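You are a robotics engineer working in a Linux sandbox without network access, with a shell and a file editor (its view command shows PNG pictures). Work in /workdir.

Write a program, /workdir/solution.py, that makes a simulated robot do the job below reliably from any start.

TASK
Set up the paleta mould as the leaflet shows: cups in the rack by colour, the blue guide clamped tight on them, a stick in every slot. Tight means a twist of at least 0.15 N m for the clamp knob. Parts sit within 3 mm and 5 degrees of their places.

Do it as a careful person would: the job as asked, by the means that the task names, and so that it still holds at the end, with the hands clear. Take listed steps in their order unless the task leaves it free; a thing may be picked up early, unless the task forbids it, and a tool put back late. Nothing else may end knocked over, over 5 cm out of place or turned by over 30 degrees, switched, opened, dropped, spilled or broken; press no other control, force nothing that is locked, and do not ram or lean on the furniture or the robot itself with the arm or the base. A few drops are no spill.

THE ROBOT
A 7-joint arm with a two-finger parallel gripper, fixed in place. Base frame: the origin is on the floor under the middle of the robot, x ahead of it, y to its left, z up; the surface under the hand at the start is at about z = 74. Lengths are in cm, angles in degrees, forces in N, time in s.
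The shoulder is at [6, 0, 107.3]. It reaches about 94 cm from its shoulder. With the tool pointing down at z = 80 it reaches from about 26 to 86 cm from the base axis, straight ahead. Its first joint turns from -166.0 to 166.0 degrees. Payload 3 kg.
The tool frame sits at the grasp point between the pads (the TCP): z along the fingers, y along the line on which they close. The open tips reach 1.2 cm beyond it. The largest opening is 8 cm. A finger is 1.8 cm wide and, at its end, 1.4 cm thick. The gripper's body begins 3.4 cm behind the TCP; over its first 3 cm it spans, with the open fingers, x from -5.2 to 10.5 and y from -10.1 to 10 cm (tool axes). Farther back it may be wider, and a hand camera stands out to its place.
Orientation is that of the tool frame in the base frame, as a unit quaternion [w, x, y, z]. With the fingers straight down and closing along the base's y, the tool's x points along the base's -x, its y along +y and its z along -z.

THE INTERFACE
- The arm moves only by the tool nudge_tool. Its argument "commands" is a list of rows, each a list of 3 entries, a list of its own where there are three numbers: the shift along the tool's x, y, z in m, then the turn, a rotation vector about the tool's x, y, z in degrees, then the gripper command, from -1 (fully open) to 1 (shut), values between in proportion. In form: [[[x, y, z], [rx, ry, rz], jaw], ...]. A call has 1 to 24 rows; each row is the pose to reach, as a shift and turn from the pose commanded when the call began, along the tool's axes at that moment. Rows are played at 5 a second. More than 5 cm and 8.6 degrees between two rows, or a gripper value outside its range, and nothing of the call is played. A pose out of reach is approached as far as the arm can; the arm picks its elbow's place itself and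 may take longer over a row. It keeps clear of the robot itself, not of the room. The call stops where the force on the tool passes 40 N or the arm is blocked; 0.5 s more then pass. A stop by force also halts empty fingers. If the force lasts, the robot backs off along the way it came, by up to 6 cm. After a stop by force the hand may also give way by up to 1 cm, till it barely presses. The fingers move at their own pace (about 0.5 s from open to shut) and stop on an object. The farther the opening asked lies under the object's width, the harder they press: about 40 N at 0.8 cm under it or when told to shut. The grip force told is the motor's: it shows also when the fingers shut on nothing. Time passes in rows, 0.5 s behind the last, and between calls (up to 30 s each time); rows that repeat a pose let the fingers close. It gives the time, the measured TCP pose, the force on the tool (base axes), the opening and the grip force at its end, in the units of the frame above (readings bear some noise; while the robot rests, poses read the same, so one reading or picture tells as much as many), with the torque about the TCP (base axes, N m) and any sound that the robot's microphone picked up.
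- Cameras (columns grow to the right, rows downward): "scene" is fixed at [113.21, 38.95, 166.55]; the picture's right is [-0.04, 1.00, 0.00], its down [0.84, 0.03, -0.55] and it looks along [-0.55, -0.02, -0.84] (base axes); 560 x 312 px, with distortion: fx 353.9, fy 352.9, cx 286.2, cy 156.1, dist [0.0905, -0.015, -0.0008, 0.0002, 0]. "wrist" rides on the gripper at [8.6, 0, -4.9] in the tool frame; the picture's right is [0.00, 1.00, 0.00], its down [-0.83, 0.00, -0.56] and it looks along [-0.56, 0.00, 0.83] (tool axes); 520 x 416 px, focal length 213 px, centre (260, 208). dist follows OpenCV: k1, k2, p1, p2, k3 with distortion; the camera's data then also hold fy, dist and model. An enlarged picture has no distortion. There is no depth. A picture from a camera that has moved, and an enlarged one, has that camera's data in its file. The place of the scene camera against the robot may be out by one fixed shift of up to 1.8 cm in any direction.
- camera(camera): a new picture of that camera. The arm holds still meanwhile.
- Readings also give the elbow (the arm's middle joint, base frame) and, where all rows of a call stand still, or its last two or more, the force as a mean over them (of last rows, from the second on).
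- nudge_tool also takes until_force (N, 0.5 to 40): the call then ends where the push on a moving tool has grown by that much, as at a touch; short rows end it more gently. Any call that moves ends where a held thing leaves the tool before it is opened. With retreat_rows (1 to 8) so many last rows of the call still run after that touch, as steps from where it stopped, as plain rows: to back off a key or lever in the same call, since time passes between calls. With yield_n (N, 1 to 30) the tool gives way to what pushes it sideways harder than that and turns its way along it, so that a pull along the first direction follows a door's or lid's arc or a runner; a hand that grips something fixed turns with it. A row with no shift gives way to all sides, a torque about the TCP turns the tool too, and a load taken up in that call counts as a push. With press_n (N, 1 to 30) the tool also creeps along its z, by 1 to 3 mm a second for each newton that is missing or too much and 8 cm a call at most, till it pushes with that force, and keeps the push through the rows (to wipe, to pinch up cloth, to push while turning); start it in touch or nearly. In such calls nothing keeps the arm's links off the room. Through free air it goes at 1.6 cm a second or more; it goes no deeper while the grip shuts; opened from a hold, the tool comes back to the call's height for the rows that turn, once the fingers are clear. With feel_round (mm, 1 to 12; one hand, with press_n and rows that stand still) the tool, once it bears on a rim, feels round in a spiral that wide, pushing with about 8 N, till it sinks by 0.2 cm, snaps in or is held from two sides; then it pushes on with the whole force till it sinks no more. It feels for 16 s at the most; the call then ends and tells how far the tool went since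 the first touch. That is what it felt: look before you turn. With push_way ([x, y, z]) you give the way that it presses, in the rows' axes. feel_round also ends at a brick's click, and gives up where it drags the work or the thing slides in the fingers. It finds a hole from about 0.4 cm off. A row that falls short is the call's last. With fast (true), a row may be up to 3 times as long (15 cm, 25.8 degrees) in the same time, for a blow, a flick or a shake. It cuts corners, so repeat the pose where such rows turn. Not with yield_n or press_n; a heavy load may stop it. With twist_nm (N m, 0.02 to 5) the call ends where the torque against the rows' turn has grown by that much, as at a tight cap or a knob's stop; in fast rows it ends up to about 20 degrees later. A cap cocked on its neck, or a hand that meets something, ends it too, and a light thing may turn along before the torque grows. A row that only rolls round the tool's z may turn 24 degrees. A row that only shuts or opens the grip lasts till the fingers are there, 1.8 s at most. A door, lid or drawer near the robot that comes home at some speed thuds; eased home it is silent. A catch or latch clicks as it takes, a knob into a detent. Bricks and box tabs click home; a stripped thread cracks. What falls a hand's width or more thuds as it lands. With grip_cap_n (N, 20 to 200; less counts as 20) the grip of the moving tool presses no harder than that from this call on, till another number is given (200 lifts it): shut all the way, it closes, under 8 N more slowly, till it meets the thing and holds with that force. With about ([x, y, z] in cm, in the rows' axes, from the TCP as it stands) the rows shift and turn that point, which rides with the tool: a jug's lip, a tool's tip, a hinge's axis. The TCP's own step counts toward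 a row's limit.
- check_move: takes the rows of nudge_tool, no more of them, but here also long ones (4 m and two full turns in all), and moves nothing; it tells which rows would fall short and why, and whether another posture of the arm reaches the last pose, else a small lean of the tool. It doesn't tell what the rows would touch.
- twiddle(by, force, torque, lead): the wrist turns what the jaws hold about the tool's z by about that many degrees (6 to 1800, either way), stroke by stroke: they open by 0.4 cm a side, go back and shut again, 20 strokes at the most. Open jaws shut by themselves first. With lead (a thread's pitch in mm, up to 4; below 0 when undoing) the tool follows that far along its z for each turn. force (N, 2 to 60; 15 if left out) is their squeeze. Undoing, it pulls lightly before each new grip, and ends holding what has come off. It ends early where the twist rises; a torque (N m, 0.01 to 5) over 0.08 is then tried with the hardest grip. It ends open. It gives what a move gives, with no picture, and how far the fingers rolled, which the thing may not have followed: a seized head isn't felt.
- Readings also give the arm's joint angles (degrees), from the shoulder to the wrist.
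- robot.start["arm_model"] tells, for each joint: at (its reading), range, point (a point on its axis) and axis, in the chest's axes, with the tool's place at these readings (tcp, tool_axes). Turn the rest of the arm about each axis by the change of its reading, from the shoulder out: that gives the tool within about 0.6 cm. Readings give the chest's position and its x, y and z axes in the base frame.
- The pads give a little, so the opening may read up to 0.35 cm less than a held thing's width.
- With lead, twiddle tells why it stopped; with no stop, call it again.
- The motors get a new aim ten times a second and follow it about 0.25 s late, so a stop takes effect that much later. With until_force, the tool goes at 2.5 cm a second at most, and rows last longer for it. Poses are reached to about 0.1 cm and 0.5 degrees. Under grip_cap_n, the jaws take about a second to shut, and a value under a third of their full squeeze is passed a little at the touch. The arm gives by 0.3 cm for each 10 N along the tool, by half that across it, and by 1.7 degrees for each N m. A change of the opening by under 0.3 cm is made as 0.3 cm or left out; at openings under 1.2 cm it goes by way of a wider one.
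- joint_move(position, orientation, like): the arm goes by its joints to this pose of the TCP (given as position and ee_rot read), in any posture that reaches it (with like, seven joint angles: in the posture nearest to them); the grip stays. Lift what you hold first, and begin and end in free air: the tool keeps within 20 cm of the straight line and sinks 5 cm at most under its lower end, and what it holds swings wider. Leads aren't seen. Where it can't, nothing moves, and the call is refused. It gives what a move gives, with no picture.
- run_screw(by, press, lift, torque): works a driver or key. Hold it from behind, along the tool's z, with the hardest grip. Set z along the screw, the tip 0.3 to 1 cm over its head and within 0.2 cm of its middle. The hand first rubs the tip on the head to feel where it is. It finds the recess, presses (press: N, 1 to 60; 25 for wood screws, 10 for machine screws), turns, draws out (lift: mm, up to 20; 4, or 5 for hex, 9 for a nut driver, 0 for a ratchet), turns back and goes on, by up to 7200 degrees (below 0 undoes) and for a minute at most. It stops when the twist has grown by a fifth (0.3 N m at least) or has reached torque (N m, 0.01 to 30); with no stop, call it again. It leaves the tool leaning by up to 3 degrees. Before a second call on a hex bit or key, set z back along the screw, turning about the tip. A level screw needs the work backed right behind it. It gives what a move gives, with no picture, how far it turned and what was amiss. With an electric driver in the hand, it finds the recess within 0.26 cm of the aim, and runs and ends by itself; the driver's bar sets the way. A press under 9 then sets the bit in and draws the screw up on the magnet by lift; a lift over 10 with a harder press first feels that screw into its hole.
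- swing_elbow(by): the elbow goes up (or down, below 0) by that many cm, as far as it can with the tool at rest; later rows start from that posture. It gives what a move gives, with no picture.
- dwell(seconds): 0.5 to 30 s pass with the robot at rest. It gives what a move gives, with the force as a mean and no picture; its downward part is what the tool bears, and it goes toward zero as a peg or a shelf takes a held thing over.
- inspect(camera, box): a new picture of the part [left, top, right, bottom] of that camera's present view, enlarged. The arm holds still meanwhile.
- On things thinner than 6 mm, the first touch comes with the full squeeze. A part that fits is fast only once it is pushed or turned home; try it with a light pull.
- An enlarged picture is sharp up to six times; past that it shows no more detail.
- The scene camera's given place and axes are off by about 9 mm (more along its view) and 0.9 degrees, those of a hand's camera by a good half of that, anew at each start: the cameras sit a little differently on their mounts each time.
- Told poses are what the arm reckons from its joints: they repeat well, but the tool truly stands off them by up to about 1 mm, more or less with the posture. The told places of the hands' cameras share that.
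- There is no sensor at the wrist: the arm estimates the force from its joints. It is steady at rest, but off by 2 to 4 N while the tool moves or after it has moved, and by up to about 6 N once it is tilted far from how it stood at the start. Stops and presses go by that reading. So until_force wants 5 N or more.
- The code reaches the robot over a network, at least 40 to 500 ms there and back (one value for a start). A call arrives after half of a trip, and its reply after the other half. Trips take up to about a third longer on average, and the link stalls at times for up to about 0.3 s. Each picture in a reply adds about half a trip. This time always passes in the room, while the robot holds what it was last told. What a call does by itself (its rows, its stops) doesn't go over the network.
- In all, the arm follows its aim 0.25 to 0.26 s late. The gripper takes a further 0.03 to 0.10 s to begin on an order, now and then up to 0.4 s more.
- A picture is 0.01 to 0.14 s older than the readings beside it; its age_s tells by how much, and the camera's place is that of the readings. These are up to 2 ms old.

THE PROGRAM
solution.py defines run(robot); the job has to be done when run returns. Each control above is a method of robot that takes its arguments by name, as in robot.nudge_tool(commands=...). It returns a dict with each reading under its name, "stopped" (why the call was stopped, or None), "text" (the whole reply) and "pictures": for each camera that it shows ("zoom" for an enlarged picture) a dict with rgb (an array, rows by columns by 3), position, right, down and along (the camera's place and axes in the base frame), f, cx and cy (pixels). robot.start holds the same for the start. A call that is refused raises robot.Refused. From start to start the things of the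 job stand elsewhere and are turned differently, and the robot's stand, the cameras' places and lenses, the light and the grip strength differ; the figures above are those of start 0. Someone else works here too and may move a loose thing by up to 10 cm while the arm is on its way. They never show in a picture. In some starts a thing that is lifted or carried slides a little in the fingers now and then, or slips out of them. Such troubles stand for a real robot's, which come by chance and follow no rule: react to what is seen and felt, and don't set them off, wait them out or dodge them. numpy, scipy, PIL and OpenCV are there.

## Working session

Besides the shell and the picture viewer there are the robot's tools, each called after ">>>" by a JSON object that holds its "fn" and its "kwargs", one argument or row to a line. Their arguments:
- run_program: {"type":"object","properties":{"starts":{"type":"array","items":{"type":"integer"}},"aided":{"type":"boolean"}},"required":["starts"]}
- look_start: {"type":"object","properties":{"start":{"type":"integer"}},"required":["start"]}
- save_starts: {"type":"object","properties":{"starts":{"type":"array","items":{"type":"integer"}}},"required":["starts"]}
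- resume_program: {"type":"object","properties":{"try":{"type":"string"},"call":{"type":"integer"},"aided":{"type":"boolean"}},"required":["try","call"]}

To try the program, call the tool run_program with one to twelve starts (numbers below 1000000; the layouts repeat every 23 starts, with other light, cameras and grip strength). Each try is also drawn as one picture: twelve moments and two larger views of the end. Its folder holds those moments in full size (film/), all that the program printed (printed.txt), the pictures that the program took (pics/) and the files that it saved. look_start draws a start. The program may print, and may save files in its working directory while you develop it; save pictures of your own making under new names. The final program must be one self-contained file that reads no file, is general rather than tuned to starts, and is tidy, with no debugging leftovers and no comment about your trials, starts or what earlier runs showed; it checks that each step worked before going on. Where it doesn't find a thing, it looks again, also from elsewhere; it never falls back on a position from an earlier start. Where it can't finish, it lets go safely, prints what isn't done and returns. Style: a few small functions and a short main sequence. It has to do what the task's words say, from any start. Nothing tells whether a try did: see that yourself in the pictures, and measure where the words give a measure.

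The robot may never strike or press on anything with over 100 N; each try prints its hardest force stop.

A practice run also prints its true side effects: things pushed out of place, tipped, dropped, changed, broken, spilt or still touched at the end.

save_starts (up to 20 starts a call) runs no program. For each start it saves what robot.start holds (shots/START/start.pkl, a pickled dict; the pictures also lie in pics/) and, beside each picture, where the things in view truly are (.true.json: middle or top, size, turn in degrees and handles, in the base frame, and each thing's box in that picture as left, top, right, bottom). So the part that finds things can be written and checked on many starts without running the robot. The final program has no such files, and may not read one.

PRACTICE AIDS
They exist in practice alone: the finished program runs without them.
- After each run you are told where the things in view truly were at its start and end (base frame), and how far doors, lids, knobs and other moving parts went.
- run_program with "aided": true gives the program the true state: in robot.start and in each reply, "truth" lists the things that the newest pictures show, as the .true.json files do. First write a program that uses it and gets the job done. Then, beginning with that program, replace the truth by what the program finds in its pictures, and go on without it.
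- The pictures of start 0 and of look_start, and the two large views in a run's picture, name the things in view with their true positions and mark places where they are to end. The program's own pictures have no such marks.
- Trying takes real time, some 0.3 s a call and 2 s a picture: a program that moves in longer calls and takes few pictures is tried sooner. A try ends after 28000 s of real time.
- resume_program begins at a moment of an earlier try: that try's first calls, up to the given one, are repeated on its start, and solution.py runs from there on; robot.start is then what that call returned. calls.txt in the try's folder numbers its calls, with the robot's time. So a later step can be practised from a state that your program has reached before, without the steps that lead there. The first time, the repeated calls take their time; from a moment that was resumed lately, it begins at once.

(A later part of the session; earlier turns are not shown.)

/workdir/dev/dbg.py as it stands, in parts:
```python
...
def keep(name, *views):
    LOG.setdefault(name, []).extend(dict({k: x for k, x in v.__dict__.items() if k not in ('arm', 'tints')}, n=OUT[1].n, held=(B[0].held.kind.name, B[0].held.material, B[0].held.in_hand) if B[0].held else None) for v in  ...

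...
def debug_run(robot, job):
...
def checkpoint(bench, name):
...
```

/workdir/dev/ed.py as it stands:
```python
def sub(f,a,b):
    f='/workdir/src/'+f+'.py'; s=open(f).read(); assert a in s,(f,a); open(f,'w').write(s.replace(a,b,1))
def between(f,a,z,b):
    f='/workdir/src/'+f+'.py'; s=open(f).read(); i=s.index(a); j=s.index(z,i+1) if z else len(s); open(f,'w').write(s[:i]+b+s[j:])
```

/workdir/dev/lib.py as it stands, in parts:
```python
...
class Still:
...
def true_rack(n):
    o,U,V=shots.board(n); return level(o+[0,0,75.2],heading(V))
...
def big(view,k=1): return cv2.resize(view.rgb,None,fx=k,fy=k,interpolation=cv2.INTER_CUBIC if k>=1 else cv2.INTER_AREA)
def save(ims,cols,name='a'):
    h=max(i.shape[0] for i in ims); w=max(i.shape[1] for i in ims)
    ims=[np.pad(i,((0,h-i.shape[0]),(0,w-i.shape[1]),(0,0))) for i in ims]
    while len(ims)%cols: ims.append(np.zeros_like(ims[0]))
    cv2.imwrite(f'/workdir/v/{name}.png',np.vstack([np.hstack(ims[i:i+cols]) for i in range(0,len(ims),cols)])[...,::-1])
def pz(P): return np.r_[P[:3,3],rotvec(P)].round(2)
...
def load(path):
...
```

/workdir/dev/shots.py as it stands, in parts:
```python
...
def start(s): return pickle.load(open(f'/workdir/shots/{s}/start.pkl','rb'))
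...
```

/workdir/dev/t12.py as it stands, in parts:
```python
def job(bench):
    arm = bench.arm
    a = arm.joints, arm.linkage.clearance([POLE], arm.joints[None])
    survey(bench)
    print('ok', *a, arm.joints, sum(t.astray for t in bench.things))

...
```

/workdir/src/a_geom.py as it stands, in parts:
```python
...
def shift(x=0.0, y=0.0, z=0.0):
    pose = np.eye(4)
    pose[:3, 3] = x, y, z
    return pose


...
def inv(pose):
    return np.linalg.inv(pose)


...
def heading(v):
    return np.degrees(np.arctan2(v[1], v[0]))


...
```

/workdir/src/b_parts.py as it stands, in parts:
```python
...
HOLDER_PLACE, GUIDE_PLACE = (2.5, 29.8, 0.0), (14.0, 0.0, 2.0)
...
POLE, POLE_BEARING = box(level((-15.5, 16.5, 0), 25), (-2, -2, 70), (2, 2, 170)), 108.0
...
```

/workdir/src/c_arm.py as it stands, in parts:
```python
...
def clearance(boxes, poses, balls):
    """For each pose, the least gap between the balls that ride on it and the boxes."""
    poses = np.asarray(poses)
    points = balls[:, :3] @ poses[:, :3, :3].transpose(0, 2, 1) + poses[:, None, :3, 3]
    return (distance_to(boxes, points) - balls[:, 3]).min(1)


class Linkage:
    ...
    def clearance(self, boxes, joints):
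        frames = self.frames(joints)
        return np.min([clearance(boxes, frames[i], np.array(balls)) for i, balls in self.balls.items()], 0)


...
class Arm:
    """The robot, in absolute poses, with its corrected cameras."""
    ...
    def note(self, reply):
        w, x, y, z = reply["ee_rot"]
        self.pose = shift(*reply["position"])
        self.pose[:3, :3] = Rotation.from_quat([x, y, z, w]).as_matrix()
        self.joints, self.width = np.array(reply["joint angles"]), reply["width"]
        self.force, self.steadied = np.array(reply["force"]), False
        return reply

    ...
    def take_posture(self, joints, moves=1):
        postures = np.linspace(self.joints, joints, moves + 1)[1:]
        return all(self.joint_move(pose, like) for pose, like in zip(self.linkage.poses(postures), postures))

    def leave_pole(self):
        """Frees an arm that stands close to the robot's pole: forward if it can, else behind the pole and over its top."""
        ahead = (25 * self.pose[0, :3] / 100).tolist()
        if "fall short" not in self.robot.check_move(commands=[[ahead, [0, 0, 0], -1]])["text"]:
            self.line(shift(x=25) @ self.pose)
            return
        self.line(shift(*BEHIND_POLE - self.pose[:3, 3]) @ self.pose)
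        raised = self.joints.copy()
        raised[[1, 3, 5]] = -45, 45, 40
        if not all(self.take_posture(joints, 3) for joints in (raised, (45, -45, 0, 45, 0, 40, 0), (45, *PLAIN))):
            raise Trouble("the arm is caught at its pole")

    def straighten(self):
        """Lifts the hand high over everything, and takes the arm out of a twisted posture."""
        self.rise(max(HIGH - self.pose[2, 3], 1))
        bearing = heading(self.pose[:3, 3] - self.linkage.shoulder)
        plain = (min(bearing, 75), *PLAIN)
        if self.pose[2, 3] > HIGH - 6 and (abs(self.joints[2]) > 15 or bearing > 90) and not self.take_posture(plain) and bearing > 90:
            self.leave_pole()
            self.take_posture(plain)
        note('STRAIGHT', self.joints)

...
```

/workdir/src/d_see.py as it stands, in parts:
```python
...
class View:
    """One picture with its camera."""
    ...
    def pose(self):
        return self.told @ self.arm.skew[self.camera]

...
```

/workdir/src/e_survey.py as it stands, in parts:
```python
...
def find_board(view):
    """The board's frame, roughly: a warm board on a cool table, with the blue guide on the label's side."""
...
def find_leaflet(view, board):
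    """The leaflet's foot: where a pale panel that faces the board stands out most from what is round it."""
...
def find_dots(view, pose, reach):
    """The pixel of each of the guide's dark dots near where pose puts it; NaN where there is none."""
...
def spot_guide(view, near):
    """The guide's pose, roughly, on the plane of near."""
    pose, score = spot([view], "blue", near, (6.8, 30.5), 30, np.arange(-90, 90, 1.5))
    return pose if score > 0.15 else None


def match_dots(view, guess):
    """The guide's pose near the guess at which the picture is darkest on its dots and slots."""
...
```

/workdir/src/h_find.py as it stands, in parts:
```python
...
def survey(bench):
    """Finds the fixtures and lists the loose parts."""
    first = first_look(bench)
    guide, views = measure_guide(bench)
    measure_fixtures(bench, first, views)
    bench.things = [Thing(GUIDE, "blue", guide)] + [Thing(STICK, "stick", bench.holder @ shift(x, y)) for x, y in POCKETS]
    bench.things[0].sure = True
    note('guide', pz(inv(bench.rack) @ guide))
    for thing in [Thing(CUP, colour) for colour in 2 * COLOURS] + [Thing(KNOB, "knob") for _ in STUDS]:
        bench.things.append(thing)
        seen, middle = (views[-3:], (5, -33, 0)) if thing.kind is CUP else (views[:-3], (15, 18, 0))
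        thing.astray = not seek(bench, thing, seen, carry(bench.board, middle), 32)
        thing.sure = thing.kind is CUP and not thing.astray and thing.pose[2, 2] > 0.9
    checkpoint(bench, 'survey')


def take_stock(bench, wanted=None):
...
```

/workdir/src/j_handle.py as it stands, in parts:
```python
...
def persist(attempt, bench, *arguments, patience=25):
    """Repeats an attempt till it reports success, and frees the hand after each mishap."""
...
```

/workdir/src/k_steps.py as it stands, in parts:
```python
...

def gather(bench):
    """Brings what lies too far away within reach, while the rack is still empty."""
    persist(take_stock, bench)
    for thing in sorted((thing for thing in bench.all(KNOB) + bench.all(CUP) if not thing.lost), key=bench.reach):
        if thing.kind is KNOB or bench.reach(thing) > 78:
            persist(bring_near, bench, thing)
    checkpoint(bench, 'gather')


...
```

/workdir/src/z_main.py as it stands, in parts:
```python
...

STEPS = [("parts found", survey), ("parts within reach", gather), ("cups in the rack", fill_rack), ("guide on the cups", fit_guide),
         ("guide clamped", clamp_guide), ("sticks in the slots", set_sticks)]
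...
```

```bash
cd /workdir && cat > /tmp/t7.py <<'E'
import sys,os; sys.path.insert(0,'/workdir/dev')
from lib import *
class R: pass
for n in sorted(int(d) for d in os.listdir('shots') if d.isdigit() and int(d)>=100):
    r=R(); r.start=pickle.load(open(f'shots/{n}/start.pkl','rb')); arm=Arm(r)
    print(n,n%23,round(heading(arm.pose[:3,3]-arm.linkage.shoulder)),arm.pose[:3,3].round(),arm.joints.round(),arm.linkage.clearance([POLE],arm.joints[None]).round(1))
E
python3 /tmp/t7.py
```

```text
106 14 117 [-17.  45. 106.] [109.  -6.   8. 127.   1.  59. 116.] [0.]
107 15 88 [  7.  40. 111.] [ 69. -29.  16. 140.   9.  68.  81.] [6.8]
129 14 117 [-17.  45. 102.] [102.  -5.  14. 132.   2.  53. 116.] [-0.]
130 15 39 [ 45.  31. 112.] [ 39. -10.   0. 122.   0.  68.  39.] [13.7]
152 14 70 [ 23.  47. 104.] [ 69.  -6.   1. 132.   0.  55.  70.] [12.1]
153 15 37 [ 44.  29. 107.] [ 37. -11.   0. 131.   0.  59.  37.] [13.7]
175 14 57 [ 34.  44. 105.] [ 57.  -2.   0. 125.   0.  57.  58.] [13.4]
176 15 101 [ -2.  41. 110.] [ 60. -30.  36. 138.  18.  68.  86.] [-0.6]
198 14 66 [ 24.  40. 107.] [ 66. -19.   0. 139.   0.  60.  66.] [13.8]
199 15 41 [ 39.  29. 112.] [ 41. -21.   0. 134.   0.  67.  41.] [13.]
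221 14 82 [ 12.  46. 104.] [ 76. -12.   6. 137.   1.  55.  81.] [11.9]
222 15 56 [ 36.  43. 109.] [ 55.  -5.   0. 121.   0.  64.  56.] [13.5]
244 14 38 [ 40.  27. 107.] [ 36. -19.   2. 139.   1.  60.  38.] [12.6]
245 15 33 [ 38.  21. 108.] [ 35. -31.  -1. 147.  -1.  64.  34.] [12.8]
267 14 111 [-14.  52. 103.] [115.   3.  -4. 121.   0.  55. 111.] [4.4]
268 15 122 [-18.  37. 108.] [ 54. -41.  59. 135.  36.  73.  93.] [-2.5]
290 14 89 [  6.  43. 108.] [ 65. -22.  23. 138.   9.  62.  82.] [7.3]
291 15 82 [ 12.  45. 103.] [ 76. -14.   6. 139.   2.  54.  81.] [12.2]
313 14 48 [ 28.  25. 113.] [  1. -53.  36. 146.  28.  82.  20.] [-1.8]
314 15 85 [  9.  37. 108.] [ 75. -32.   9. 149.   5.  63.  80.] [8.2]
```

```bash
cd /workdir && python3 - <<'E'
import sys; sys.path.insert(0,'dev')
from ed import *
sub('c_arm',' and not self.take_posture(plain) and bearing > 90:',' and not self.take_posture(plain):')
sub('c_arm','''        if "fall short" not in self.robot''','''        if self.pose[0, 3] > 10 or "fall short" not in self.robot''')
E
dev/mk t12
```

```text
(no output)
```

>>> {"fn": "run_program", "kwargs": {
  "starts": [106,176,268,313,15],
  "aided": true
}}

```text
start 106: the program ran to its end; ended at 57 s after 39 calls; force stops 0; side effects: none; picture: runs/052_start106/film.png
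truly, at the start (base frame, cm): red paleta cup middle [33.5, 60.5, 79.6], turned -180.0 degrees; paleta stick middle [-17.5, 62.3, 80.9], turned 180.0 degrees; red paleta cup middle [44.3, 69.7, 79.6], turned 37.0 degrees; paleta stick middle [-17.5, 56.3, 80.9], turned 180.0 degrees; yellow paleta cup middle [25.5, 53.0, 79.6], turned -180.0 degrees; paleta stick middle [-21.7, 62.3, 80.9], turned 180.0 degrees; yellow paleta cup middle [25.6, 75.4, 79.6], turned -145.0 degrees; paleta stick middle [-21.7, 56.3, 80.9], turned 180.0 degrees; green paleta cup middle [38.6, 76.1, 79.6], turned -22.0 degrees; paleta stick middle [-25.9, 62.3, 80.9], turned 180.0 degrees; green paleta cup middle [47.4, 52.0, 78.4], turned 94.0 degrees; paleta stick middle [-25.9, 56.3, 80.9], turned 180.0 degrees; purple paleta cup middle [25.5, 60.5, 79.6], turned -180.0 degrees; paleta stick middle [-30.1, 62.3, 80.9], turned 180.0 degrees; purple paleta cup middle [54.4, 62.7, 75.1], turned -99.0 degrees; paleta stick middle [-30.1, 56.3, 80.9], turned 180.0 degrees
truly, at the end (base frame, cm): red paleta cup middle [33.5, 60.5, 79.6], turned -180.0 degrees; paleta stick middle [-17.5, 62.3, 80.9], turned 180.0 degrees; red paleta cup middle [44.3, 69.7, 79.6], turned 37.0 degrees; paleta stick middle [-17.5, 56.3, 80.9], turned 180.0 degrees; yellow paleta cup middle [25.5, 53.0, 79.6], turned -180.0 degrees; paleta stick middle [-21.7, 62.3, 80.9], turned 180.0 degrees; yellow paleta cup middle [25.6, 75.4, 79.6], turned -145.0 degrees; paleta stick middle [-21.7, 56.3, 80.9], turned 180.0 degrees; green paleta cup middle [38.6, 76.1, 79.6], turned -22.0 degrees; paleta stick middle [-25.9, 62.3, 80.9], turned 180.0 degrees; green paleta cup middle [47.4, 52.0, 78.4], turned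 94.0 degrees; paleta stick middle [-25.9, 56.3, 80.9], turned 180.0 degrees; purple paleta cup middle [25.5, 60.5, 79.6], turned -180.0 degrees; paleta stick middle [-30.1, 62.3, 80.9], turned 180.0 degrees; purple paleta cup middle [54.4, 62.7, 75.1], turned -99.0 degrees; paleta stick middle [-30.1, 56.3, 80.9], turned 180.0 degrees
ok [108.8  -6.    7.9 126.8   1.   59.1 116.2] [0.04] [65.4 24.5 -0.3 91.6  5.4 65.7 68.3] 0

start 176: the program ran to its end; ended at 67 s after 39 calls; force stops 0; side effects: none; picture: runs/052_start176/film.png
truly, at the start (base frame, cm): red paleta cup middle [35.0, 62.0, 79.6], turned -58.0 degrees; paleta stick middle [-17.5, 62.3, 80.9], turned -180.0 degrees; red paleta cup middle [41.7, 76.3, 79.6], turned 178.0 degrees; paleta stick middle [-17.5, 56.3, 80.9], turned -180.0 degrees; yellow paleta cup middle [28.5, 49.7, 79.6], turned 136.0 degrees; paleta stick middle [-21.7, 62.3, 80.9], turned -180.0 degrees; yellow paleta cup middle [28.8, 75.3, 79.6], turned 52.0 degrees; paleta stick middle [-21.7, 56.3, 80.9], turned -180.0 degrees; green paleta cup middle [35.7, 71.9, 79.6], turned -94.0 degrees; paleta stick middle [-25.9, 62.3, 80.9], turned -180.0 degrees; green paleta cup middle [43.8, 49.8, 79.6], turned -133.0 degrees; paleta stick middle [-25.9, 56.3, 80.9], turned -180.0 degrees; purple paleta cup middle [25.5, 60.5, 79.6], turned -180.0 degrees; paleta stick middle [-30.1, 62.3, 80.9], turned -180.0 degrees; purple paleta cup middle [42.7, 65.3, 79.6], turned 29.0 degrees; paleta stick middle [-30.1, 56.3, 80.9], turned -180.0 degrees
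truly, at the end (base frame, cm): red paleta cup middle [35.0, 62.0, 79.6], turned -58.0 degrees; paleta stick middle [-17.5, 62.3, 80.9], turned -180.0 degrees; red paleta cup middle [41.7, 76.3, 79.6], turned 178.0 degrees; paleta stick middle [-17.5, 56.3, 80.9], turned -180.0 degrees; yellow paleta cup middle [28.5, 49.7, 79.6], turned 136.0 degrees; paleta stick middle [-21.7, 62.3, 80.9], turned -180.0 degrees; yellow paleta cup middle [28.8, 75.3, 79.6], turned 52.0 degrees; paleta stick middle [-21.7, 56.3, 80.9], turned -180.0 degrees; green paleta cup middle [35.7, 71.9, 79.6], turned -94.0 degrees; paleta stick middle [-25.9, 62.3, 80.9], turned -180.0 degrees; green paleta cup middle [43.8, 49.8, 79.6], turned -133.0 degrees; paleta stick middle [-25.9, 56.3, 80.9], turned -180.0 degrees; purple paleta cup middle [25.5, 60.5, 79.6], turned -180.0 degrees; paleta stick middle [-30.1, 62.3, 80.9], turned -180.0 degrees; purple paleta cup middle [42.7, 65.3, 79.6], turned 29.0 degrees; paleta stick middle [-30.1, 56.3, 80.9], turned -180.0 degrees
ok [ 60.5 -30.1  36.1 138.   18.5  68.1  85.5] [-0.59] [69.9 27.1 -3.7 87.3  6.9 67.7 67.4] 0

start 268: the program ran to its end; ended at 72 s after 51 calls; force stops 0; side effects: none; picture: runs/052_start268/film.png
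truly, at the start (base frame, cm): red paleta cup middle [35.0, 62.0, 79.6], turned -58.0 degrees; paleta stick middle [-17.5, 62.3, 80.9], turned 180.0 degrees; red paleta cup middle [41.7, 76.3, 79.6], turned 178.0 degrees; paleta stick middle [-17.5, 56.3, 80.9], turned 180.0 degrees; yellow paleta cup middle [28.5, 49.7, 79.6], turned 136.0 degrees; paleta stick middle [-21.7, 62.3, 80.9], turned 180.0 degrees; yellow paleta cup middle [28.8, 75.3, 79.6], turned 52.0 degrees; paleta stick middle [-21.7, 56.3, 80.9], turned 180.0 degrees; green paleta cup middle [35.7, 71.9, 79.6], turned -94.0 degrees; paleta stick middle [-25.9, 62.3, 80.9], turned 180.0 degrees; green paleta cup middle [43.8, 49.8, 79.6], turned -133.0 degrees; paleta stick middle [-25.9, 56.3, 80.9], turned 180.0 degrees; purple paleta cup middle [25.5, 60.5, 79.6], turned -180.0 degrees; paleta stick middle [-30.1, 62.3, 80.9], turned 180.0 degrees; purple paleta cup middle [42.7, 65.3, 79.6], turned 29.0 degrees; paleta stick middle [-30.1, 56.3, 80.9], turned 180.0 degrees
truly, at the end (base frame, cm): red paleta cup middle [35.0, 62.0, 79.6], turned -58.0 degrees; paleta stick middle [-17.5, 62.3, 80.9], turned 180.0 degrees; red paleta cup middle [41.7, 76.3, 79.6], turned 178.0 degrees; paleta stick middle [-17.5, 56.3, 80.9], turned 180.0 degrees; yellow paleta cup middle [28.5, 49.7, 79.6], turned 136.0 degrees; paleta stick middle [-21.7, 62.3, 80.9], turned 180.0 degrees; yellow paleta cup middle [28.8, 75.3, 79.6], turned 52.0 degrees; paleta stick middle [-21.7, 56.3, 80.9], turned 180.0 degrees; green paleta cup middle [35.7, 71.9, 79.6], turned -94.0 degrees; paleta stick middle [-25.9, 62.3, 80.9], turned 180.0 degrees; green paleta cup middle [43.8, 49.8, 79.6], turned -133.0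 degrees; paleta stick middle [-25.9, 56.3, 80.9], turned 180.0 degrees; purple paleta cup middle [25.5, 60.5, 79.6], turned -180.0 degrees; paleta stick middle [-30.1, 62.3, 80.9], turned 180.0 degrees; purple paleta cup middle [42.7, 65.3, 79.6], turned 29.0 degrees; paleta stick middle [-30.1, 56.3, 80.9], turned 180.0 degrees
ok [ 53.5 -41.3  59.3 135.1  36.5  73.   92.9] [-2.49] [66.8 30.3  1.2 82.3  4.3 69.  68.8] 0

start 313: the program ran to its end; ended at 64 s after 39 calls; force stops 0; side effects: none; picture: runs/052_start313/film.png
truly, at the start (base frame, cm): red paleta cup middle [33.5, 60.5, 79.6], turned -180.0 degrees; paleta stick middle [-17.5, 62.3, 80.9], turned 180.0 degrees; red paleta cup middle [44.3, 69.7, 79.6], turned 37.0 degrees; paleta stick middle [-17.5, 56.3, 80.9], turned 180.0 degrees; yellow paleta cup middle [25.5, 53.0, 79.6], turned -180.0 degrees; paleta stick middle [-21.7, 62.3, 80.9], turned 180.0 degrees; yellow paleta cup middle [25.6, 75.4, 79.6], turned -145.0 degrees; paleta stick middle [-21.7, 56.3, 80.9], turned 180.0 degrees; green paleta cup middle [38.6, 76.1, 79.6], turned -22.0 degrees; paleta stick middle [-25.9, 62.3, 80.9], turned 180.0 degrees; green paleta cup middle [47.4, 52.0, 78.4], turned 94.0 degrees; paleta stick middle [-25.9, 56.3, 80.9], turned 180.0 degrees; purple paleta cup middle [25.5, 60.5, 79.6], turned -180.0 degrees; paleta stick middle [-30.1, 62.3, 80.9], turned 180.0 degrees; purple paleta cup middle [54.4, 62.7, 75.1], turned -99.0 degrees; paleta stick middle [-30.1, 56.3, 80.9], turned 180.0 degrees
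truly, at the end (base frame, cm): red paleta cup middle [33.5, 60.5, 79.6], turned -180.0 degrees; paleta stick middle [-17.5, 62.3, 80.9], turned 180.0 degrees; red paleta cup middle [44.3, 69.7, 79.6], turned 37.0 degrees; paleta stick middle [-17.5, 56.3, 80.9], turned 180.0 degrees; yellow paleta cup middle [25.5, 53.0, 79.6], turned -180.0 degrees; paleta stick middle [-21.7, 62.3, 80.9], turned 180.0 degrees; yellow paleta cup middle [25.6, 75.4, 79.6], turned -145.0 degrees; paleta stick middle [-21.7, 56.3, 80.9], turned 180.0 degrees; green paleta cup middle [38.6, 76.1, 79.6], turned -22.0 degrees; paleta stick middle [-25.9, 62.3, 80.9], turned 180.0 degrees; green paleta cup middle [47.4, 52.0, 78.4], turned 94.0 degrees; paleta stick middle [-25.9, 56.3, 80.9], turned 180.0 degrees; purple paleta cup middle [25.5, 60.5, 79.6], turned -180.0 degrees; paleta stick middle [-30.1, 62.3, 80.9], turned 180.0 degrees; purple paleta cup middle [54.4, 62.7, 75.1], turned -99.0 degrees; paleta stick middle [-30.1, 56.3, 80.9], turned 180.0 degrees
ok [  0.6 -53.1  36.  145.8  28.3  82.4  20.1] [-1.79] [66.8 30.8  0.5 81.6  4.6 69.5 68.2] 0

start 15: the program ran to its end; ended at 89 s after 65 calls; force stops 0; side effects: none; picture: runs/052_start15/film.png
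truly, at the start (base frame, cm): red paleta cup middle [35.0, 62.0, 79.6], turned -58.0 degrees; paleta stick middle [-17.5, 62.3, 80.9], turned 180.0 degrees; red paleta cup middle [41.7, 76.3, 79.6], turned 178.0 degrees; paleta stick middle [-17.5, 56.3, 80.9], turned 180.0 degrees; yellow paleta cup middle [28.5, 49.7, 79.6], turned 136.0 degrees; paleta stick middle [-21.7, 62.3, 80.9], turned 180.0 degrees; yellow paleta cup middle [28.8, 75.3, 79.6], turned 52.0 degrees; paleta stick middle [-21.7, 56.3, 80.9], turned 180.0 degrees; green paleta cup middle [35.7, 71.9, 79.6], turned -94.0 degrees; paleta stick middle [-25.9, 62.3, 80.9], turned 180.0 degrees; green paleta cup middle [43.8, 49.8, 79.6], turned -133.0 degrees; paleta stick middle [-25.9, 56.3, 80.9], turned 180.0 degrees; purple paleta cup middle [25.5, 60.5, 79.6], turned -180.0 degrees; paleta stick middle [-30.1, 62.3, 80.9], turned 180.0 degrees; purple paleta cup middle [42.7, 65.3, 79.6], turned 29.0 degrees; paleta stick middle [-30.1, 56.3, 80.9], turned 180.0 degrees
truly, at the end (base frame, cm): red paleta cup middle [35.0, 62.0, 79.6], turned -58.0 degrees; paleta stick middle [-17.5, 62.3, 80.9], turned 180.0 degrees; red paleta cup middle [41.7, 76.3, 79.6], turned 178.0 degrees; paleta stick middle [-17.5, 56.3, 80.9], turned 180.0 degrees; yellow paleta cup middle [28.5, 49.7, 79.6], turned 136.0 degrees; paleta stick middle [-21.7, 62.3, 80.9], turned 180.0 degrees; yellow paleta cup middle [28.8, 75.3, 79.6], turned 52.0 degrees; paleta stick middle [-21.7, 56.3, 80.9], turned 180.0 degrees; green paleta cup middle [35.7, 71.9, 79.6], turned -94.0 degrees; paleta stick middle [-25.9, 62.3, 80.9], turned 180.0 degrees; green paleta cup middle [43.8, 49.8, 79.6], turned -133.0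 degrees; paleta stick middle [-25.9, 56.3, 80.9], turned 180.0 degrees; purple paleta cup middle [25.5, 60.5, 79.6], turned -180.0 degrees; paleta stick middle [-30.1, 62.3, 80.9], turned 180.0 degrees; purple paleta cup middle [42.7, 65.3, 79.6], turned 29.0 degrees; paleta stick middle [-30.1, 56.3, 80.9], turned 180.0 degrees
ok [ 59.  -36.8  53.1 133.1  30.   73.5  96.4] [-4.34] [66.6 25.5 -1.  90.   5.7 66.5 67.7] 0
```

```bash
cd /workdir && cut -c1-200 runs/052_start15/out.txt | head -24; cat dev/shots.py; ls dev
```

```text
[2] ELBOW refused [ 58.9 -37.6  49.6 126.8  28.1  80.9  96.9]
[3]   ! check_move t=0.0 None {'would fall short': "row 1 (row 1: the arm would meet the robot's body; short by 15.5 cm and 0.0 degrees; another posture of the arm reaches the last pose)"} None None N
[14] STRAIGHT [ 73.4 -18.    1.5 125.    0.4  72.9  -0.5]
[65] board [ 5.99 57.12 75.2   0.    0.   90.01] rack [-0.07  0.04  0.    0.    0.    0.09] 0.73 skew [ 0.7  -0.24  0.53  0.16  0.32  0.03] leaflet [-17.08 -29.81  -1.2    0.     0.     4.98] holder [
[65] guide [14.02 -0.    1.91  0.    0.   -0.05]
[65] seek red 32 0.94 [ 19.28 -35.7   -0.09   0.     0.    -0.35]
[65] seek yellow 32 0.94 [ 18.24 -22.78  -0.05   0.     0.    56.79]
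[65] seek green 32 0.94 [ -7.19 -37.78  -0.08   0.     0.    46.98]
[65] seek purple 32 0.92 [  3.48 -19.45  -0.06   0.     0.     0.61]
[65] seek red 32 0.93 [  4.97 -29.03  -0.05   0.     0.   -57.01]
[65] seek yellow 32 0.94 [ -7.29 -22.49  -0.04   0.     0.   -44.45]
[65] seek green 32 0.92 [ 14.9  -29.7   -0.07  -0.    -0.   -94.15]
[65] seek purple 32 0.92 [  8.32 -36.71  -0.07   0.     0.    28.99]
[65] seek knob 32 0.82 [ 12.73  27.11  -0.05  -0.    -0.   -90.55]
[65] seek knob 32 0.81 [ 19.55  19.8   -0.06   0.     0.   -88.47]
[65] CHECKPOINT survey
[65] END cpu 41.16 MB 427
import pickle, json, numpy as np, cv2
def truth(s):
    T={}
    for c in ('scene','wrist'):
        for t in json.load(open(f'/workdir/shots/{s}/pics/000_{c}.true.json'))['things']: T[(t['name'],tuple(t['centre']))]=t
    return list(T.values())
def board(s):
    st=[t for t in truth(s%23) if 'stick' in t['name'] and t['tilt']==2]
    c=np.mean([t['centre'] for t in st],0); yaw=st[0]['yaw']
    if s%23==14: c=np.array([-18.8,59.3,0])
    a=np.radians(yaw); U=np.array([np.cos(a),np.sin(a),0]); V=np.array([np.sin(a),-np.cos(a),0])
    return c*[1,1,0]-29.758*U-2.353*V,U,V
def start(s): return pickle.load(open(f'/workdir/shots/{s}/start.pkl','rb'))
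def proj(p,X):
    R=np.array([p['right'],p['down'],p['along']]).T; Y=(X-p['position'])@R
    x,y=Y[...,0]/Y[...,2],Y[...,1]/Y[...,2]
    k1,k2,p1,p2,k3=p.get('dist',np.zeros(5)); r=x*x+y*y; k=1+k1*r+k2*r*r+k3*r**3
    x,y=x*k+2*p1*x*y+p2*(r+2*x*x),y*k+p1*(r+2*y*y)+2*p2*x*y
    return np.stack([p['f']*x+p['cx']-.5,p.get('fy',p['f'])*y+p['cy']-.5],-1)
if __name__=='__main__':
    ims=[]
    for s in range(23):
        o,U,V=board(s); p=start(s)['pictures']['scene']; sc=3.6
        A,B=np.meshgrid(np.arange(-70,65,1/sc),np.arange(-30,45,1/sc))
        X=o+A[...,None]*U+B[...,None]*V+[0,0,75]
        uv=proj(p,X).astype(np.float32); im=cv2.remap(p['rgb'],uv[...,0],uv[...,1],cv2.INTER_CUBIC)
        r=np.hypot(X[...,0]-6,X[...,1])
        for rr,c in ((79,(255,255,0)),(88,(255,0,0))): im[abs(r-rr)<.15]=c
        for u in range(-70,65,10):
            for v in range(-30,45,10): cv2.circle(im,(int((u+70)*sc),int((v+30)*sc)),1,(255,0,255),-1)
        sh=np.array([6,0,0])-o
        cv2.putText(im,'%d sh %.1f %.1f'%(s,sh@U,sh@V),(250,15),0,.5,(255,255,255)); ims.append(im)
    ims.append(ims[0]*0)
    cv2.imwrite('/workdir/v/a.png',np.vstack([np.hstack(ims[i:i+4]) for i in range(0,24,4)])[...,::-1])
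ba0.py
ba1.py
c0.npy
col.py
dbg.py
ed.py
ev.sh
final
g1.py
g2.py
g3.py
geo.py
lib.py
loadset.py
m.py
mk
mont.py
o1.py
o10.py
o11.py
o12.py
o13.py
o14.py
o15.py
o16.py
o17.py
o18.py
o19.py
o2.py
o20.py
o21.py
o22.py
o23.py
o24.py
o25.py
o26.py
o27.py
o28.py
o3.py
o30.py
o31.py
o32.py
o33.py
o34.py
o35.py
o36.py
o37.py
o38.py
o39.py
o4.py
o40.py
o41.py
o42.py
o43.py
o44.py
o45.py
o46.py
o47.py
o48.py
o49.py
o5.py
o50.py
o51.py
o52.py
o53.py
o6.py
o7.py
o8.py
o9.py
pm.py
sh.sh
shots.py
st.py
stickposes.pkl
t1.py
t10.py
t11.py
t12.py
t13.py
t14.py
t2.py
t3.py
t4.py
t5.py
t6.py
t7.py
t8.py
t9.py
tab.py
```

>>> {"fn": "save_starts", "kwargs": {
  "starts": [400,401,402,403,404,405,406,407,408,409,410,411,412,413,414,415,416,417,418,419]
}}

```text
shots/400: start.pkl, pics/000_scene.true.json, pics/000_wrist.true.json
shots/401: start.pkl, pics/000_scene.true.json, pics/000_wrist.true.json
shots/402: start.pkl, pics/000_scene.true.json, pics/000_wrist.true.json
shots/403: start.pkl, pics/000_scene.true.json, pics/000_wrist.true.json
shots/404: start.pkl, pics/000_scene.true.json, pics/000_wrist.true.json
shots/405: start.pkl, pics/000_scene.true.json, pics/000_wrist.true.json
shots/406: start.pkl, pics/000_scene.true.json, pics/000_wrist.true.json
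shots/407: start.pkl, pics/000_scene.true.json, pics/000_wrist.true.json
shots/408: start.pkl, pics/000_scene.true.json, pics/000_wrist.true.json
shots/409: start.pkl, pics/000_scene.true.json, pics/000_wrist.true.json
shots/410: start.pkl, pics/000_scene.true.json, pics/000_wrist.true.json
shots/411: start.pkl, pics/000_scene.true.json, pics/000_wrist.true.json
shots/412: start.pkl, pics/000_scene.true.json, pics/000_wrist.true.json
shots/413: start.pkl, pics/000_scene.true.json, pics/000_wrist.true.json
shots/414: start.pkl, pics/000_scene.true.json, pics/000_wrist.true.json
shots/415: start.pkl, pics/000_scene.true.json, pics/000_wrist.true.json
shots/416: start.pkl, pics/000_scene.true.json, pics/000_wrist.true.json
shots/417: start.pkl, pics/000_scene.true.json, pics/000_wrist.true.json
shots/418: start.pkl, pics/000_scene.true.json, pics/000_wrist.true.json
shots/419: start.pkl, pics/000_scene.true.json, pics/000_wrist.true.json
```

>>> {"fn": "save_starts", "kwargs": {
  "starts": [420,421,422,423,424,425,426,427,428,429,430,431,432,433,434,435,436,437,438,439]
}}

```text
shots/420: start.pkl, pics/000_scene.true.json, pics/000_wrist.true.json
shots/421: start.pkl, pics/000_scene.true.json, pics/000_wrist.true.json
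shots/422: start.pkl, pics/000_scene.true.json, pics/000_wrist.true.json
shots/423: start.pkl, pics/000_scene.true.json, pics/000_wrist.true.json
shots/424: start.pkl, pics/000_scene.true.json, pics/000_wrist.true.json
shots/425: start.pkl, pics/000_scene.true.json, pics/000_wrist.true.json
shots/426: start.pkl, pics/000_scene.true.json, pics/000_wrist.true.json
shots/427: start.pkl, pics/000_scene.true.json, pics/000_wrist.true.json
shots/428: start.pkl, pics/000_scene.true.json, pics/000_wrist.true.json
shots/429: start.pkl, pics/000_scene.true.json, pics/000_wrist.true.json
shots/430: start.pkl, pics/000_scene.true.json, pics/000_wrist.true.json
shots/431: start.pkl, pics/000_scene.true.json, pics/000_wrist.true.json
shots/432: start.pkl, pics/000_scene.true.json, pics/000_wrist.true.json
shots/433: start.pkl, pics/000_scene.true.json, pics/000_wrist.true.json
shots/434: start.pkl, pics/000_scene.true.json, pics/000_wrist.true.json
shots/435: start.pkl, pics/000_scene.true.json, pics/000_wrist.true.json
shots/436: start.pkl, pics/000_scene.true.json, pics/000_wrist.true.json
shots/437: start.pkl, pics/000_scene.true.json, pics/000_wrist.true.json
shots/438: start.pkl, pics/000_scene.true.json, pics/000_wrist.true.json
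shots/439: start.pkl, pics/000_scene.true.json, pics/000_wrist.true.json
```

>>> {"fn": "save_starts", "kwargs": {
  "starts": [440,441,442,443,444,445,446,447,448,449,450,451,452,453,454,455,456,457,458,459]
}}

```text
shots/440: start.pkl, pics/000_scene.true.json, pics/000_wrist.true.json
shots/441: start.pkl, pics/000_scene.true.json, pics/000_wrist.true.json
shots/442: start.pkl, pics/000_scene.true.json, pics/000_wrist.true.json
shots/443: start.pkl, pics/000_scene.true.json, pics/000_wrist.true.json
shots/444: start.pkl, pics/000_scene.true.json, pics/000_wrist.true.json
shots/445: start.pkl, pics/000_scene.true.json, pics/000_wrist.true.json
shots/446: start.pkl, pics/000_scene.true.json, pics/000_wrist.true.json
shots/447: start.pkl, pics/000_scene.true.json, pics/000_wrist.true.json
shots/448: start.pkl, pics/000_scene.true.json, pics/000_wrist.true.json
shots/449: start.pkl, pics/000_scene.true.json, pics/000_wrist.true.json
shots/450: start.pkl, pics/000_scene.true.json, pics/000_wrist.true.json
shots/451: start.pkl, pics/000_scene.true.json, pics/000_wrist.true.json
shots/452: start.pkl, pics/000_scene.true.json, pics/000_wrist.true.json
shots/453: start.pkl, pics/000_scene.true.json, pics/000_wrist.true.json
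shots/454: start.pkl, pics/000_scene.true.json, pics/000_wrist.true.json
shots/455: start.pkl, pics/000_scene.true.json, pics/000_wrist.true.json
shots/456: start.pkl, pics/000_scene.true.json, pics/000_wrist.true.json
shots/457: start.pkl, pics/000_scene.true.json, pics/000_wrist.true.json
shots/458: start.pkl, pics/000_scene.true.json, pics/000_wrist.true.json
shots/459: start.pkl, pics/000_scene.true.json, pics/000_wrist.true.json
```

```bash
cd /workdir && cat > dev/o54.py <<'E'
import sys,os; sys.path.insert(0,'/workdir/dev')
from lib import *
from multiprocessing import Pool
def one(n):
    r=Still(n); arm=Arm(r); v=View(arm,'scene',r.start['pictures']['scene'])
    b=find_board(v); T=true_rack(n)
    l=None if b is None else find_leaflet(v,b)
    return n,None if b is None else pz(inv(T)@b)[[0,1,5]],None if l is None else pz(inv(b)@l)[[0,1,5]]
ns=sorted(int(d) for d in os.listdir('shots') if d.isdigit())
R=Pool(2).map(one,ns)
by={}
for n,b,l in R:
    if l is not None: by.setdefault(n%23,[]).append(l)
for n,b,l in R:
    if b is None or l is None: print(n,'NONE',b,l); continue
    d=l-np.median(by[n%23],0)
    if np.abs(b).max()>4 or (np.abs(d)>[2.5,3,5]).any(): print(n,n%23,b,d)
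print(len(R),np.abs([b for n,b,l in R if b is not None]).max(0))
E
time python3 dev/o54.py; sed -n '/^def spot_guide/,/^def find_board/p;/^def match_dots/,/^def find_rack/p' src/e_survey.py
```

```text
12 12 [-0.38 -2.28 -1.19] [-1.4 -3.5 -4. ]
14 14 [ 1.03  4.48 -0.41] [0.7 0.  0. ]
153 15 [ 4.23 -1.6  -0.93] [0.7 0.  0. ]
221 14 [-2.06  4.25  0.79] [0.  0.7 0. ]
244 14 [ 0.47  7.27 -0.36] [ 0.  -0.7  0. ]
290 14 [1.95 6.37 0.48] [0. 0. 0.]
313 14 [ 3.02  4.73 -0.31] [ 0.7 -0.7  0. ]
405 14 [-1.1   5.12  0.34] [0.7 0.  2. ]
412 21 [ 1.08  4.46 -0.01] [ 0.    1.05 -0.  ]
426 12 [-1.56  2.34 -0.23] [-2.8  0.7 -2. ]
428 14 [ 2.09  6.86 -0.13] [0.  0.7 0. ]
437 0 [2.47 0.32 0.85] [2.45 3.15 0.  ]
438 1 [ 1.04 -4.16  0.37] [ 0.  0. -2.]
451 14 [2.16 6.83 0.74] [0. 0. 0.]
123 [4.23 7.27 1.45]
def spot_guide(view, near):
    """The guide's pose, roughly, on the plane of near."""
    pose, score = spot([view], "blue", near, (6.8, 30.5), 30, np.arange(-90, 90, 1.5))
    return pose if score > 0.15 else None


def match_dots(view, guess):
def match_dots(view, guess):
    """The guide's pose near the guess at which the picture is darkest on its dots and slots."""
    """The guide's pose near the guess at which the picture is darkest on its dots and slots."""
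    marks = np.concatenate([DOTS] + [[(x, y + along_slot, 0) for x, y in PLACES] for along_slot in (-0.3, 0.3)])
    marks = np.concatenate([DOTS] + [[(x, y + along_slot, 0) for x, y in PLACES] for along_slot in (-0.3, 0.3)])
    offsets = grid(np.arange(-2, 2, 0.05), np.arange(-3, 3, 0.05), [0.0]).reshape(-1, 1, 3)
    offsets = grid(np.arange(-2, 2, 0.05), np.arange(-3, 3, 0.05), [0.0]).reshape(-1, 1, 3)
    blue = view.tint("any")[..., 2].copy()
    blue = view.tint("any")[..., 2].copy()
    on, *beside = (view.sample(blue, carry(guess, offsets + marks + x * X)) for x in (0, -0.6, 0.6))
    on, *beside = (view.sample(blue, carry(guess, offsets + marks + x * X)) for x in (0, -0.6, 0.6))
    return guess @ shift(*offsets[(np.minimum(*beside) - on).sum(1).argmax(), 0])
    return guess @ shift(*offsets[(np.minimum(*beside) - on).sum(1).argmax(), 0])




def find_pads(view):
def find_pads(view):
    """The pixels of the outer corners of the two dark finger pads."""
    """The pixels of the outer corners of the two dark finger pads."""
    steps, corners = np.arange(-0.6, 0.6, 0.01), PADS.copy()
    steps, corners = np.arange(-0.6, 0.6, 0.01), PADS.copy()
    for corner in corners:
    for corner in corners:
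        outward = np.sign(corner[1]) * Y
        outward = np.sign(corner[1]) * Y
        for across, run in ((outward, -Z), (Z, -outward)):
        for across, run in ((outward, -Z), (Z, -outward)):
            points = corner + grid(steps, np.arange(0.3, 0.7, 0.05)) @ [across, run]
            points = corner + grid(steps, np.arange(0.3, 0.7, 0.05)) @ [across, run]
            bright = view.sample(view.tint("any"), carry(view.tool, points)).mean((1, 2))
            bright = view.sample(view.tint("any"), carry(view.tool, points)).mean((1, 2))
            corner += across * steps[np.convolve(np.gradient(bright), np.hanning(15), "same").argmax()]
            corner += across * steps[np.convolve(np.gradient(bright), np.hanning(15), "same").argmax()]
    return view.project(carry(view.tool, corners))
    return view.project(carry(view.tool, corners))




def calibrate(arm, views, guesses, pads):
def calibrate(arm, views, guesses, pads):
    """Finds how the hand camera truly sits, and the guide's pose, from its dots and from views of the open fingers."""
    """Finds how the hand camera truly sits, and the guide's pose, from its dots and from views of the open fingers."""
    dots = [find_dots(view, guess, 0.7) for view, guess in zip(views, guesses)]
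    dots = [find_dots(view, guess, 0.7) for view, guess in zip(views, guesses)]
    if sum(np.isfinite(found[:, 0]).sum() >= 8 for found in dots) < 3:
    if sum(np.isfinite(found[:, 0]).sum() >= 8 for found in dots) < 3:
        return None
        return None
    corners = np.median([find_pads(view) for view in pads], 0) if pads else None
    corners = np.median([find_pads(view) for view in pads], 0) if pads else None


    def misses(values):
    def misses(values):
        arm.skew["wrist"] = shift(*values[:3]) @ turn(*values[3:6])
        arm.skew["wrist"] = shift(*values[:3]) @ turn(*values[3:6])
        points = carry(guesses[0] @ shift(*values[6:9]) @ turn(z=values[9]), DOTS)
        points = carry(guesses[0] @ shift(*values[6:9]) @ turn(z=values[9]), DOTS)
        far = [np.nan_to_num((view.project(points) - found) / view.scale(points)[:, None] / 0.02).ravel()
        far = [np.nan_to_num((view.project(points) - found) / view.scale(points)[:, None] / 0.02).ravel()
               for view, found in zip(views, dots)]
               for view, found in zip(views, dots)]
        near = [(view.project(carry(view.tool, PADS)) - corners).ravel() / 0.07 for view in pads[-1:]]
        near = [(view.project(carry(view.tool, PADS)) - corners).ravel() / 0.07 for view in pads[-1:]]
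        return np.concatenate(far + near + [values[:6] / 0.6, values[8:9] / 0.03])
        return np.concatenate(far + near + [values[:6] / 0.6, values[8:9] / 0.03])


    values = least_squares(misses, np.zeros(10)).x
    values = least_squares(misses, np.zeros(10)).x
    values = least_squares(misses, values, loss="soft_l1").x
    values = least_squares(misses, values, loss="soft_l1").x
    left = np.abs(misses(values))
    left = np.abs(misses(values))
    return guesses[0] @ shift(*values[6:9]) @ turn(z=values[9]) if np.median(left[left > 0]) < 2 else None
    return guesses[0] @ shift(*values[6:9]) @ turn(z=values[9]) if np.median(left[left > 0]) < 2 else None




def rack_shape(view, pose):
def rack_shape(view, pose):
    """The edges of the rack's windows, end blocks and studs that neither a cup nor the guide covers."""
    """The edges of the rack's windows, end blocks and studs that neither a cup nor the guide covers."""
    points, ways = along(RACK_EDGES, 0.6)
    points, ways = along(RACK_EDGES, 0.6)
    bare = view.sample(cv2.dilate(view.tint("cover"), np.ones((7, 7))), carry(pose, points)) < 0.5
    bare = view.sample(cv2.dilate(view.tint("cover"), np.ones((7, 7))), carry(pose, points)) < 0.5
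    pieces = np.stack([points - 0.3 * ways, points + 0.3 * ways], 1)[bare]
    pieces = np.stack([points - 0.3 * ways, points + 0.3 * ways], 1)[bare]
    return [(pieces, "any")] + [(silhouette(view, pose, STUD + y * Y), "any") for y in STUDS]
    return [(pieces, "any")] + [(silhouette(view, pose, STUD + y * Y), "any") for y in STUDS]




def covered_rack_shape(view, pose):
def covered_rack_shape(view, pose):
    """The dots of the guide on the rack."""
    """The dots of the guide on the rack."""
    return [(GUIDE.marks + GUIDE_TOP * Z, "dark")]
    return [(GUIDE.marks + GUIDE_TOP * Z, "dark")]




def find_rack(views, near):
def find_rack(views, near):
    """The pose of the open rack within 15 cm of near, and the share of its edges that was found."""
    top, _ = spot(views, "white", near @ shift(z=WINDOW_TOP), (10.4, 30.6), 32, np.arange(-60, 60, 1.5))
    guesses = [top @ shift(x, y, -WINDOW_TOP) for x in (-0.3, 0.3) for y in np.arange(-8, 8.1, 0.8)]
    return best_fit(views, guesses, rack_shape, (1, 1, 0, 0, 0, 2), (0.8, 0.5, 0.3, 0.15, 0.1))


def find_covered_rack(views, near):
    """The same for the rack with the guide on it."""
    top, _ = spot(views, "blue", near @ shift(z=GUIDE_TOP), (6.8, 30.5), 32, np.arange(-60, 60, 1.0))
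    guesses = [top @ shift(0, y, -GUIDE_TOP) for y in np.arange(-2, 2.1, 0.5)]
    return best_fit(views, guesses, covered_rack_shape, (0.5, 0.5, 0, 0, 0, 1), (0.6, 0.4, 0.25, 0.15, 0.1))
real	1m43.560s
user	2m57.397s
sys	0m18.907s
```

```bash
cd /workdir && cat > /tmp/t8.py <<'E'
import sys; sys.path.insert(0,'/workdir/dev')
from lib import *
L=load('runs/052_start15/log.pkl'); arm=L['arm']; G=L['guide']
arm.skew['wrist']=np.eye(4)
print([v.n for v in L['dotted']],[v.n for v in L['wide']])
ims=[]
for v in L['dotted']:
    w=[u for u in L['wide'] if u.n==v.n and np.allclose(u.tool,v.tool,atol=.05)][0]
    g=spot_guide(w,L['board']@shift(*GUIDE_PLACE)); m=match_dots(v,g); d=find_dots(v,m,0.7)
    print(v.n,pz(inv(G)@g)[[0,1,5]],pz(inv(G)@m)[[0,1,5]],np.isfinite(d[:,0]).sum())
    im=big(v,1).copy()
    for p in d[np.isfinite(d[:,0])]: cv2.circle(im,tuple(p.astype(int)),4,(255,0,255))
    ims.append(cv2.resize(im,None,fx=.55,fy=.55))
save(ims,5)
E
python3 /tmp/t8.py
```

```text
[63, 63, 63, 63, 63] [63, 63, 63, 63, 63, 63, 63, 63, 63]
63 [ 0.05 -0.81 -0.04] [ 0.45 -0.91 -0.04] 14
63 [ 0.8  -0.31 -0.04] [ 1.05 -0.06 -0.04] 15
63 [-0.45 -0.81 -0.04] [-0.4  -0.91 -0.04] 16
63 [ 0.3  -0.81 -0.04] [ 0.4  -0.91 -0.04] 16
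63 [ 0.8   0.19 -0.04] [ 0.9  -0.36 -0.04] 15
```

```bash
cd /workdir && python3 - <<'E'
import sys; sys.path.insert(0,'dev')
from ed import *
sub('h_find',"    checkpoint(bench, 'survey')\n","    checkpoint(bench, 'survey')\n    return True\n")
sub('k_steps','def gather(bench):','def find_parts(bench):\n    persist(survey, bench, patience=2)\n\n\ndef gather(bench):')
sub('z_main','("parts found", survey)','("parts found", find_parts)')
E
sed -i 's/        survey(bench)/        find_parts(bench)/' dev/t7.py
cat > dev/t15.py <<'E'

_fb = find_board
def find_board(view):
    r = None if view.camera == 'scene' else _fb(view)
    note('find_board', view.camera, None if r is None else pz(r))
    keep('fb', view)
    return r

def job(bench):
    find_parts(bench)
    print('ok', pz(bench.board), pz(inv(bench.board) @ bench.leaflet), sum(t.astray for t in bench.things))

def run(robot):
    debug_run(robot, job)
E
dev/mk t15
```

```text
(no output)
```

>>> {"fn": "run_program", "kwargs": {
  "starts": [29,14],
  "aided": true
}}

```text
start 29: the program ran to its end; ended at 79 s after 37 calls; force stops 0; side effects: none; picture: runs/056_start29/film.png
truly, at the start (base frame, cm): red paleta cup middle [60.5, -23.5, 79.6], turned 90.0 degrees; paleta stick middle [62.3, 27.5, 80.9], turned 90.0 degrees; red paleta cup middle [73.4, -27.3, 79.6], turned 35.0 degrees; paleta stick middle [56.3, 27.5, 80.9], turned 90.0 degrees; yellow paleta cup middle [55.2, -15.5, 79.6], turned -4.0 degrees; paleta stick middle [62.3, 31.7, 80.9], turned 90.0 degrees; yellow paleta cup middle [69.8, -16.3, 79.6], turned -8.0 degrees; paleta stick middle [56.3, 31.7, 80.9], turned 90.0 degrees; green paleta cup middle [68.0, -23.5, 79.6], turned 90.0 degrees; paleta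 stick middle [62.3, 35.9, 80.9], turned 90.0 degrees; green paleta cup middle [48.6, -31.8, 79.6], turned -25.0 degrees; paleta stick middle [56.3, 35.9, 80.9], turned 90.0 degrees; purple paleta cup middle [60.5, -15.5, 79.6], turned 90.0 degrees; paleta stick middle [62.3, 40.1, 80.9], turned 90.0 degrees; purple paleta cup middle [64.9, -35.9, 79.6], turned -88.0 degrees; paleta stick middle [56.3, 40.1, 80.9], turned 90.0 degrees
truly, at the end (base frame, cm): red paleta cup middle [60.5, -23.5, 79.6], turned 90.0 degrees; paleta stick middle [62.3, 27.5, 80.9], turned 90.0 degrees; red paleta cup middle [73.4, -27.3, 79.6], turned 35.0 degrees; paleta stick middle [56.3, 27.5, 80.9], turned 90.0 degrees; yellow paleta cup middle [55.2, -15.5, 79.6], turned -4.0 degrees; paleta stick middle [62.3, 31.7, 80.9], turned 90.0 degrees; yellow paleta cup middle [69.8, -16.3, 79.6], turned -8.0 degrees; paleta stick middle [56.3, 31.7, 80.9], turned 90.0 degrees; green paleta cup middle [68.0, -23.5, 79.6], turned 90.0 degrees; paleta stick middle [62.3, 35.9, 80.9], turned 90.0 degrees; green paleta cup middle [48.6, -31.8, 79.6], turned -25.0 degrees; paleta stick middle [56.3, 35.9, 80.9], turned 90.0 degrees; purple paleta cup middle [60.5, -15.5, 79.6], turned 90.0 degrees; paleta stick middle [62.3, 40.1, 80.9], turned 90.0 degrees; purple paleta cup middle [64.9, -35.9, 79.6], turned -88.0 degrees; paleta stick middle [56.3, 40.1, 80.9], turned 90.0 degrees
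ok [56.9   4.06 75.2   0.    0.    0.02] [-27.56  41.36  -1.2    0.     0.    -1.04] 0

start 14: the program ran to its end; ended at 61 s after 41 calls; force stops 0; side effects: none; picture: runs/056_start14/film.png
truly, at the start (base frame, cm): red paleta cup middle [33.5, 60.5, 79.6], turned -180.0 degrees; paleta stick middle [-17.5, 62.3, 80.9], turned -180.0 degrees; red paleta cup middle [44.3, 69.7, 79.6], turned 37.0 degrees; paleta stick middle [-17.5, 56.3, 80.9], turned -180.0 degrees; yellow paleta cup middle [25.5, 53.0, 79.6], turned -180.0 degrees; paleta stick middle [-21.7, 62.3, 80.9], turned -180.0 degrees; yellow paleta cup middle [25.6, 75.4, 79.6], turned -145.0 degrees; green paleta cup middle [38.6, 76.1, 79.6], turned -22.0 degrees; paleta stick middle [-25.9, 62.3, 80.9], turned -180.0 degrees; green paleta cup middle [47.4, 52.0, 78.4], turned 94.0 degrees; purple paleta cup middle [25.5, 60.5, 79.6], turned -180.0 degrees; paleta stick middle [-30.1, 62.3, 80.9], turned -180.0 degrees; purple paleta cup middle [54.4, 62.7, 75.1], turned -99.0 degrees; stick guide middle [6.0, 71.0, 77.9], turned -180.0 degrees; clamp knob middle [12.2, 80.8, 75.3], turned -1.0 degrees; clamp knob middle [-13.8, 73.4, 76.2], turned -126.0 degrees
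truly, at the end (base frame, cm): red paleta cup middle [33.5, 60.5, 79.6], turned -180.0 degrees; paleta stick middle [-17.5, 62.3, 80.9], turned -180.0 degrees; red paleta cup middle [44.3, 69.7, 79.6], turned 37.0 degrees; yellow paleta cup middle [25.5, 53.0, 79.6], turned -180.0 degrees; paleta stick middle [-21.7, 62.3, 80.9], turned -180.0 degrees; yellow paleta cup middle [25.6, 75.4, 79.6], turned -145.0 degrees; paleta stick middle [-21.7, 56.3, 80.9], turned -180.0 degrees; green paleta cup middle [38.6, 76.1, 79.6], turned -22.0 degrees; paleta stick middle [-25.9, 62.3, 80.9], turned -180.0 degrees; green paleta cup middle [47.4, 52.0, 78.4], turned 94.0 degrees; paleta stick middle [-25.9, 56.3, 80.9], turned -180.0 degrees; purple paleta cup middle [25.5, 60.5, 79.6], turned -180.0 degrees; paleta stick middle [-30.1, 62.3, 80.9], turned -180.0 degrees; purple paleta cup middle [54.4, 62.7, 75.1], turned -99.0 degrees; paleta stick middle [-30.1, 56.3, 80.9], turned -180.0 degrees; stick guide middle [6.0, 71.0, 77.9], turned -180.0 degrees
ok [ 5.86 57.05 75.2   0.    0.   89.89] [-13.95 -29.9   -1.2    0.     0.    -3.74] 0
```

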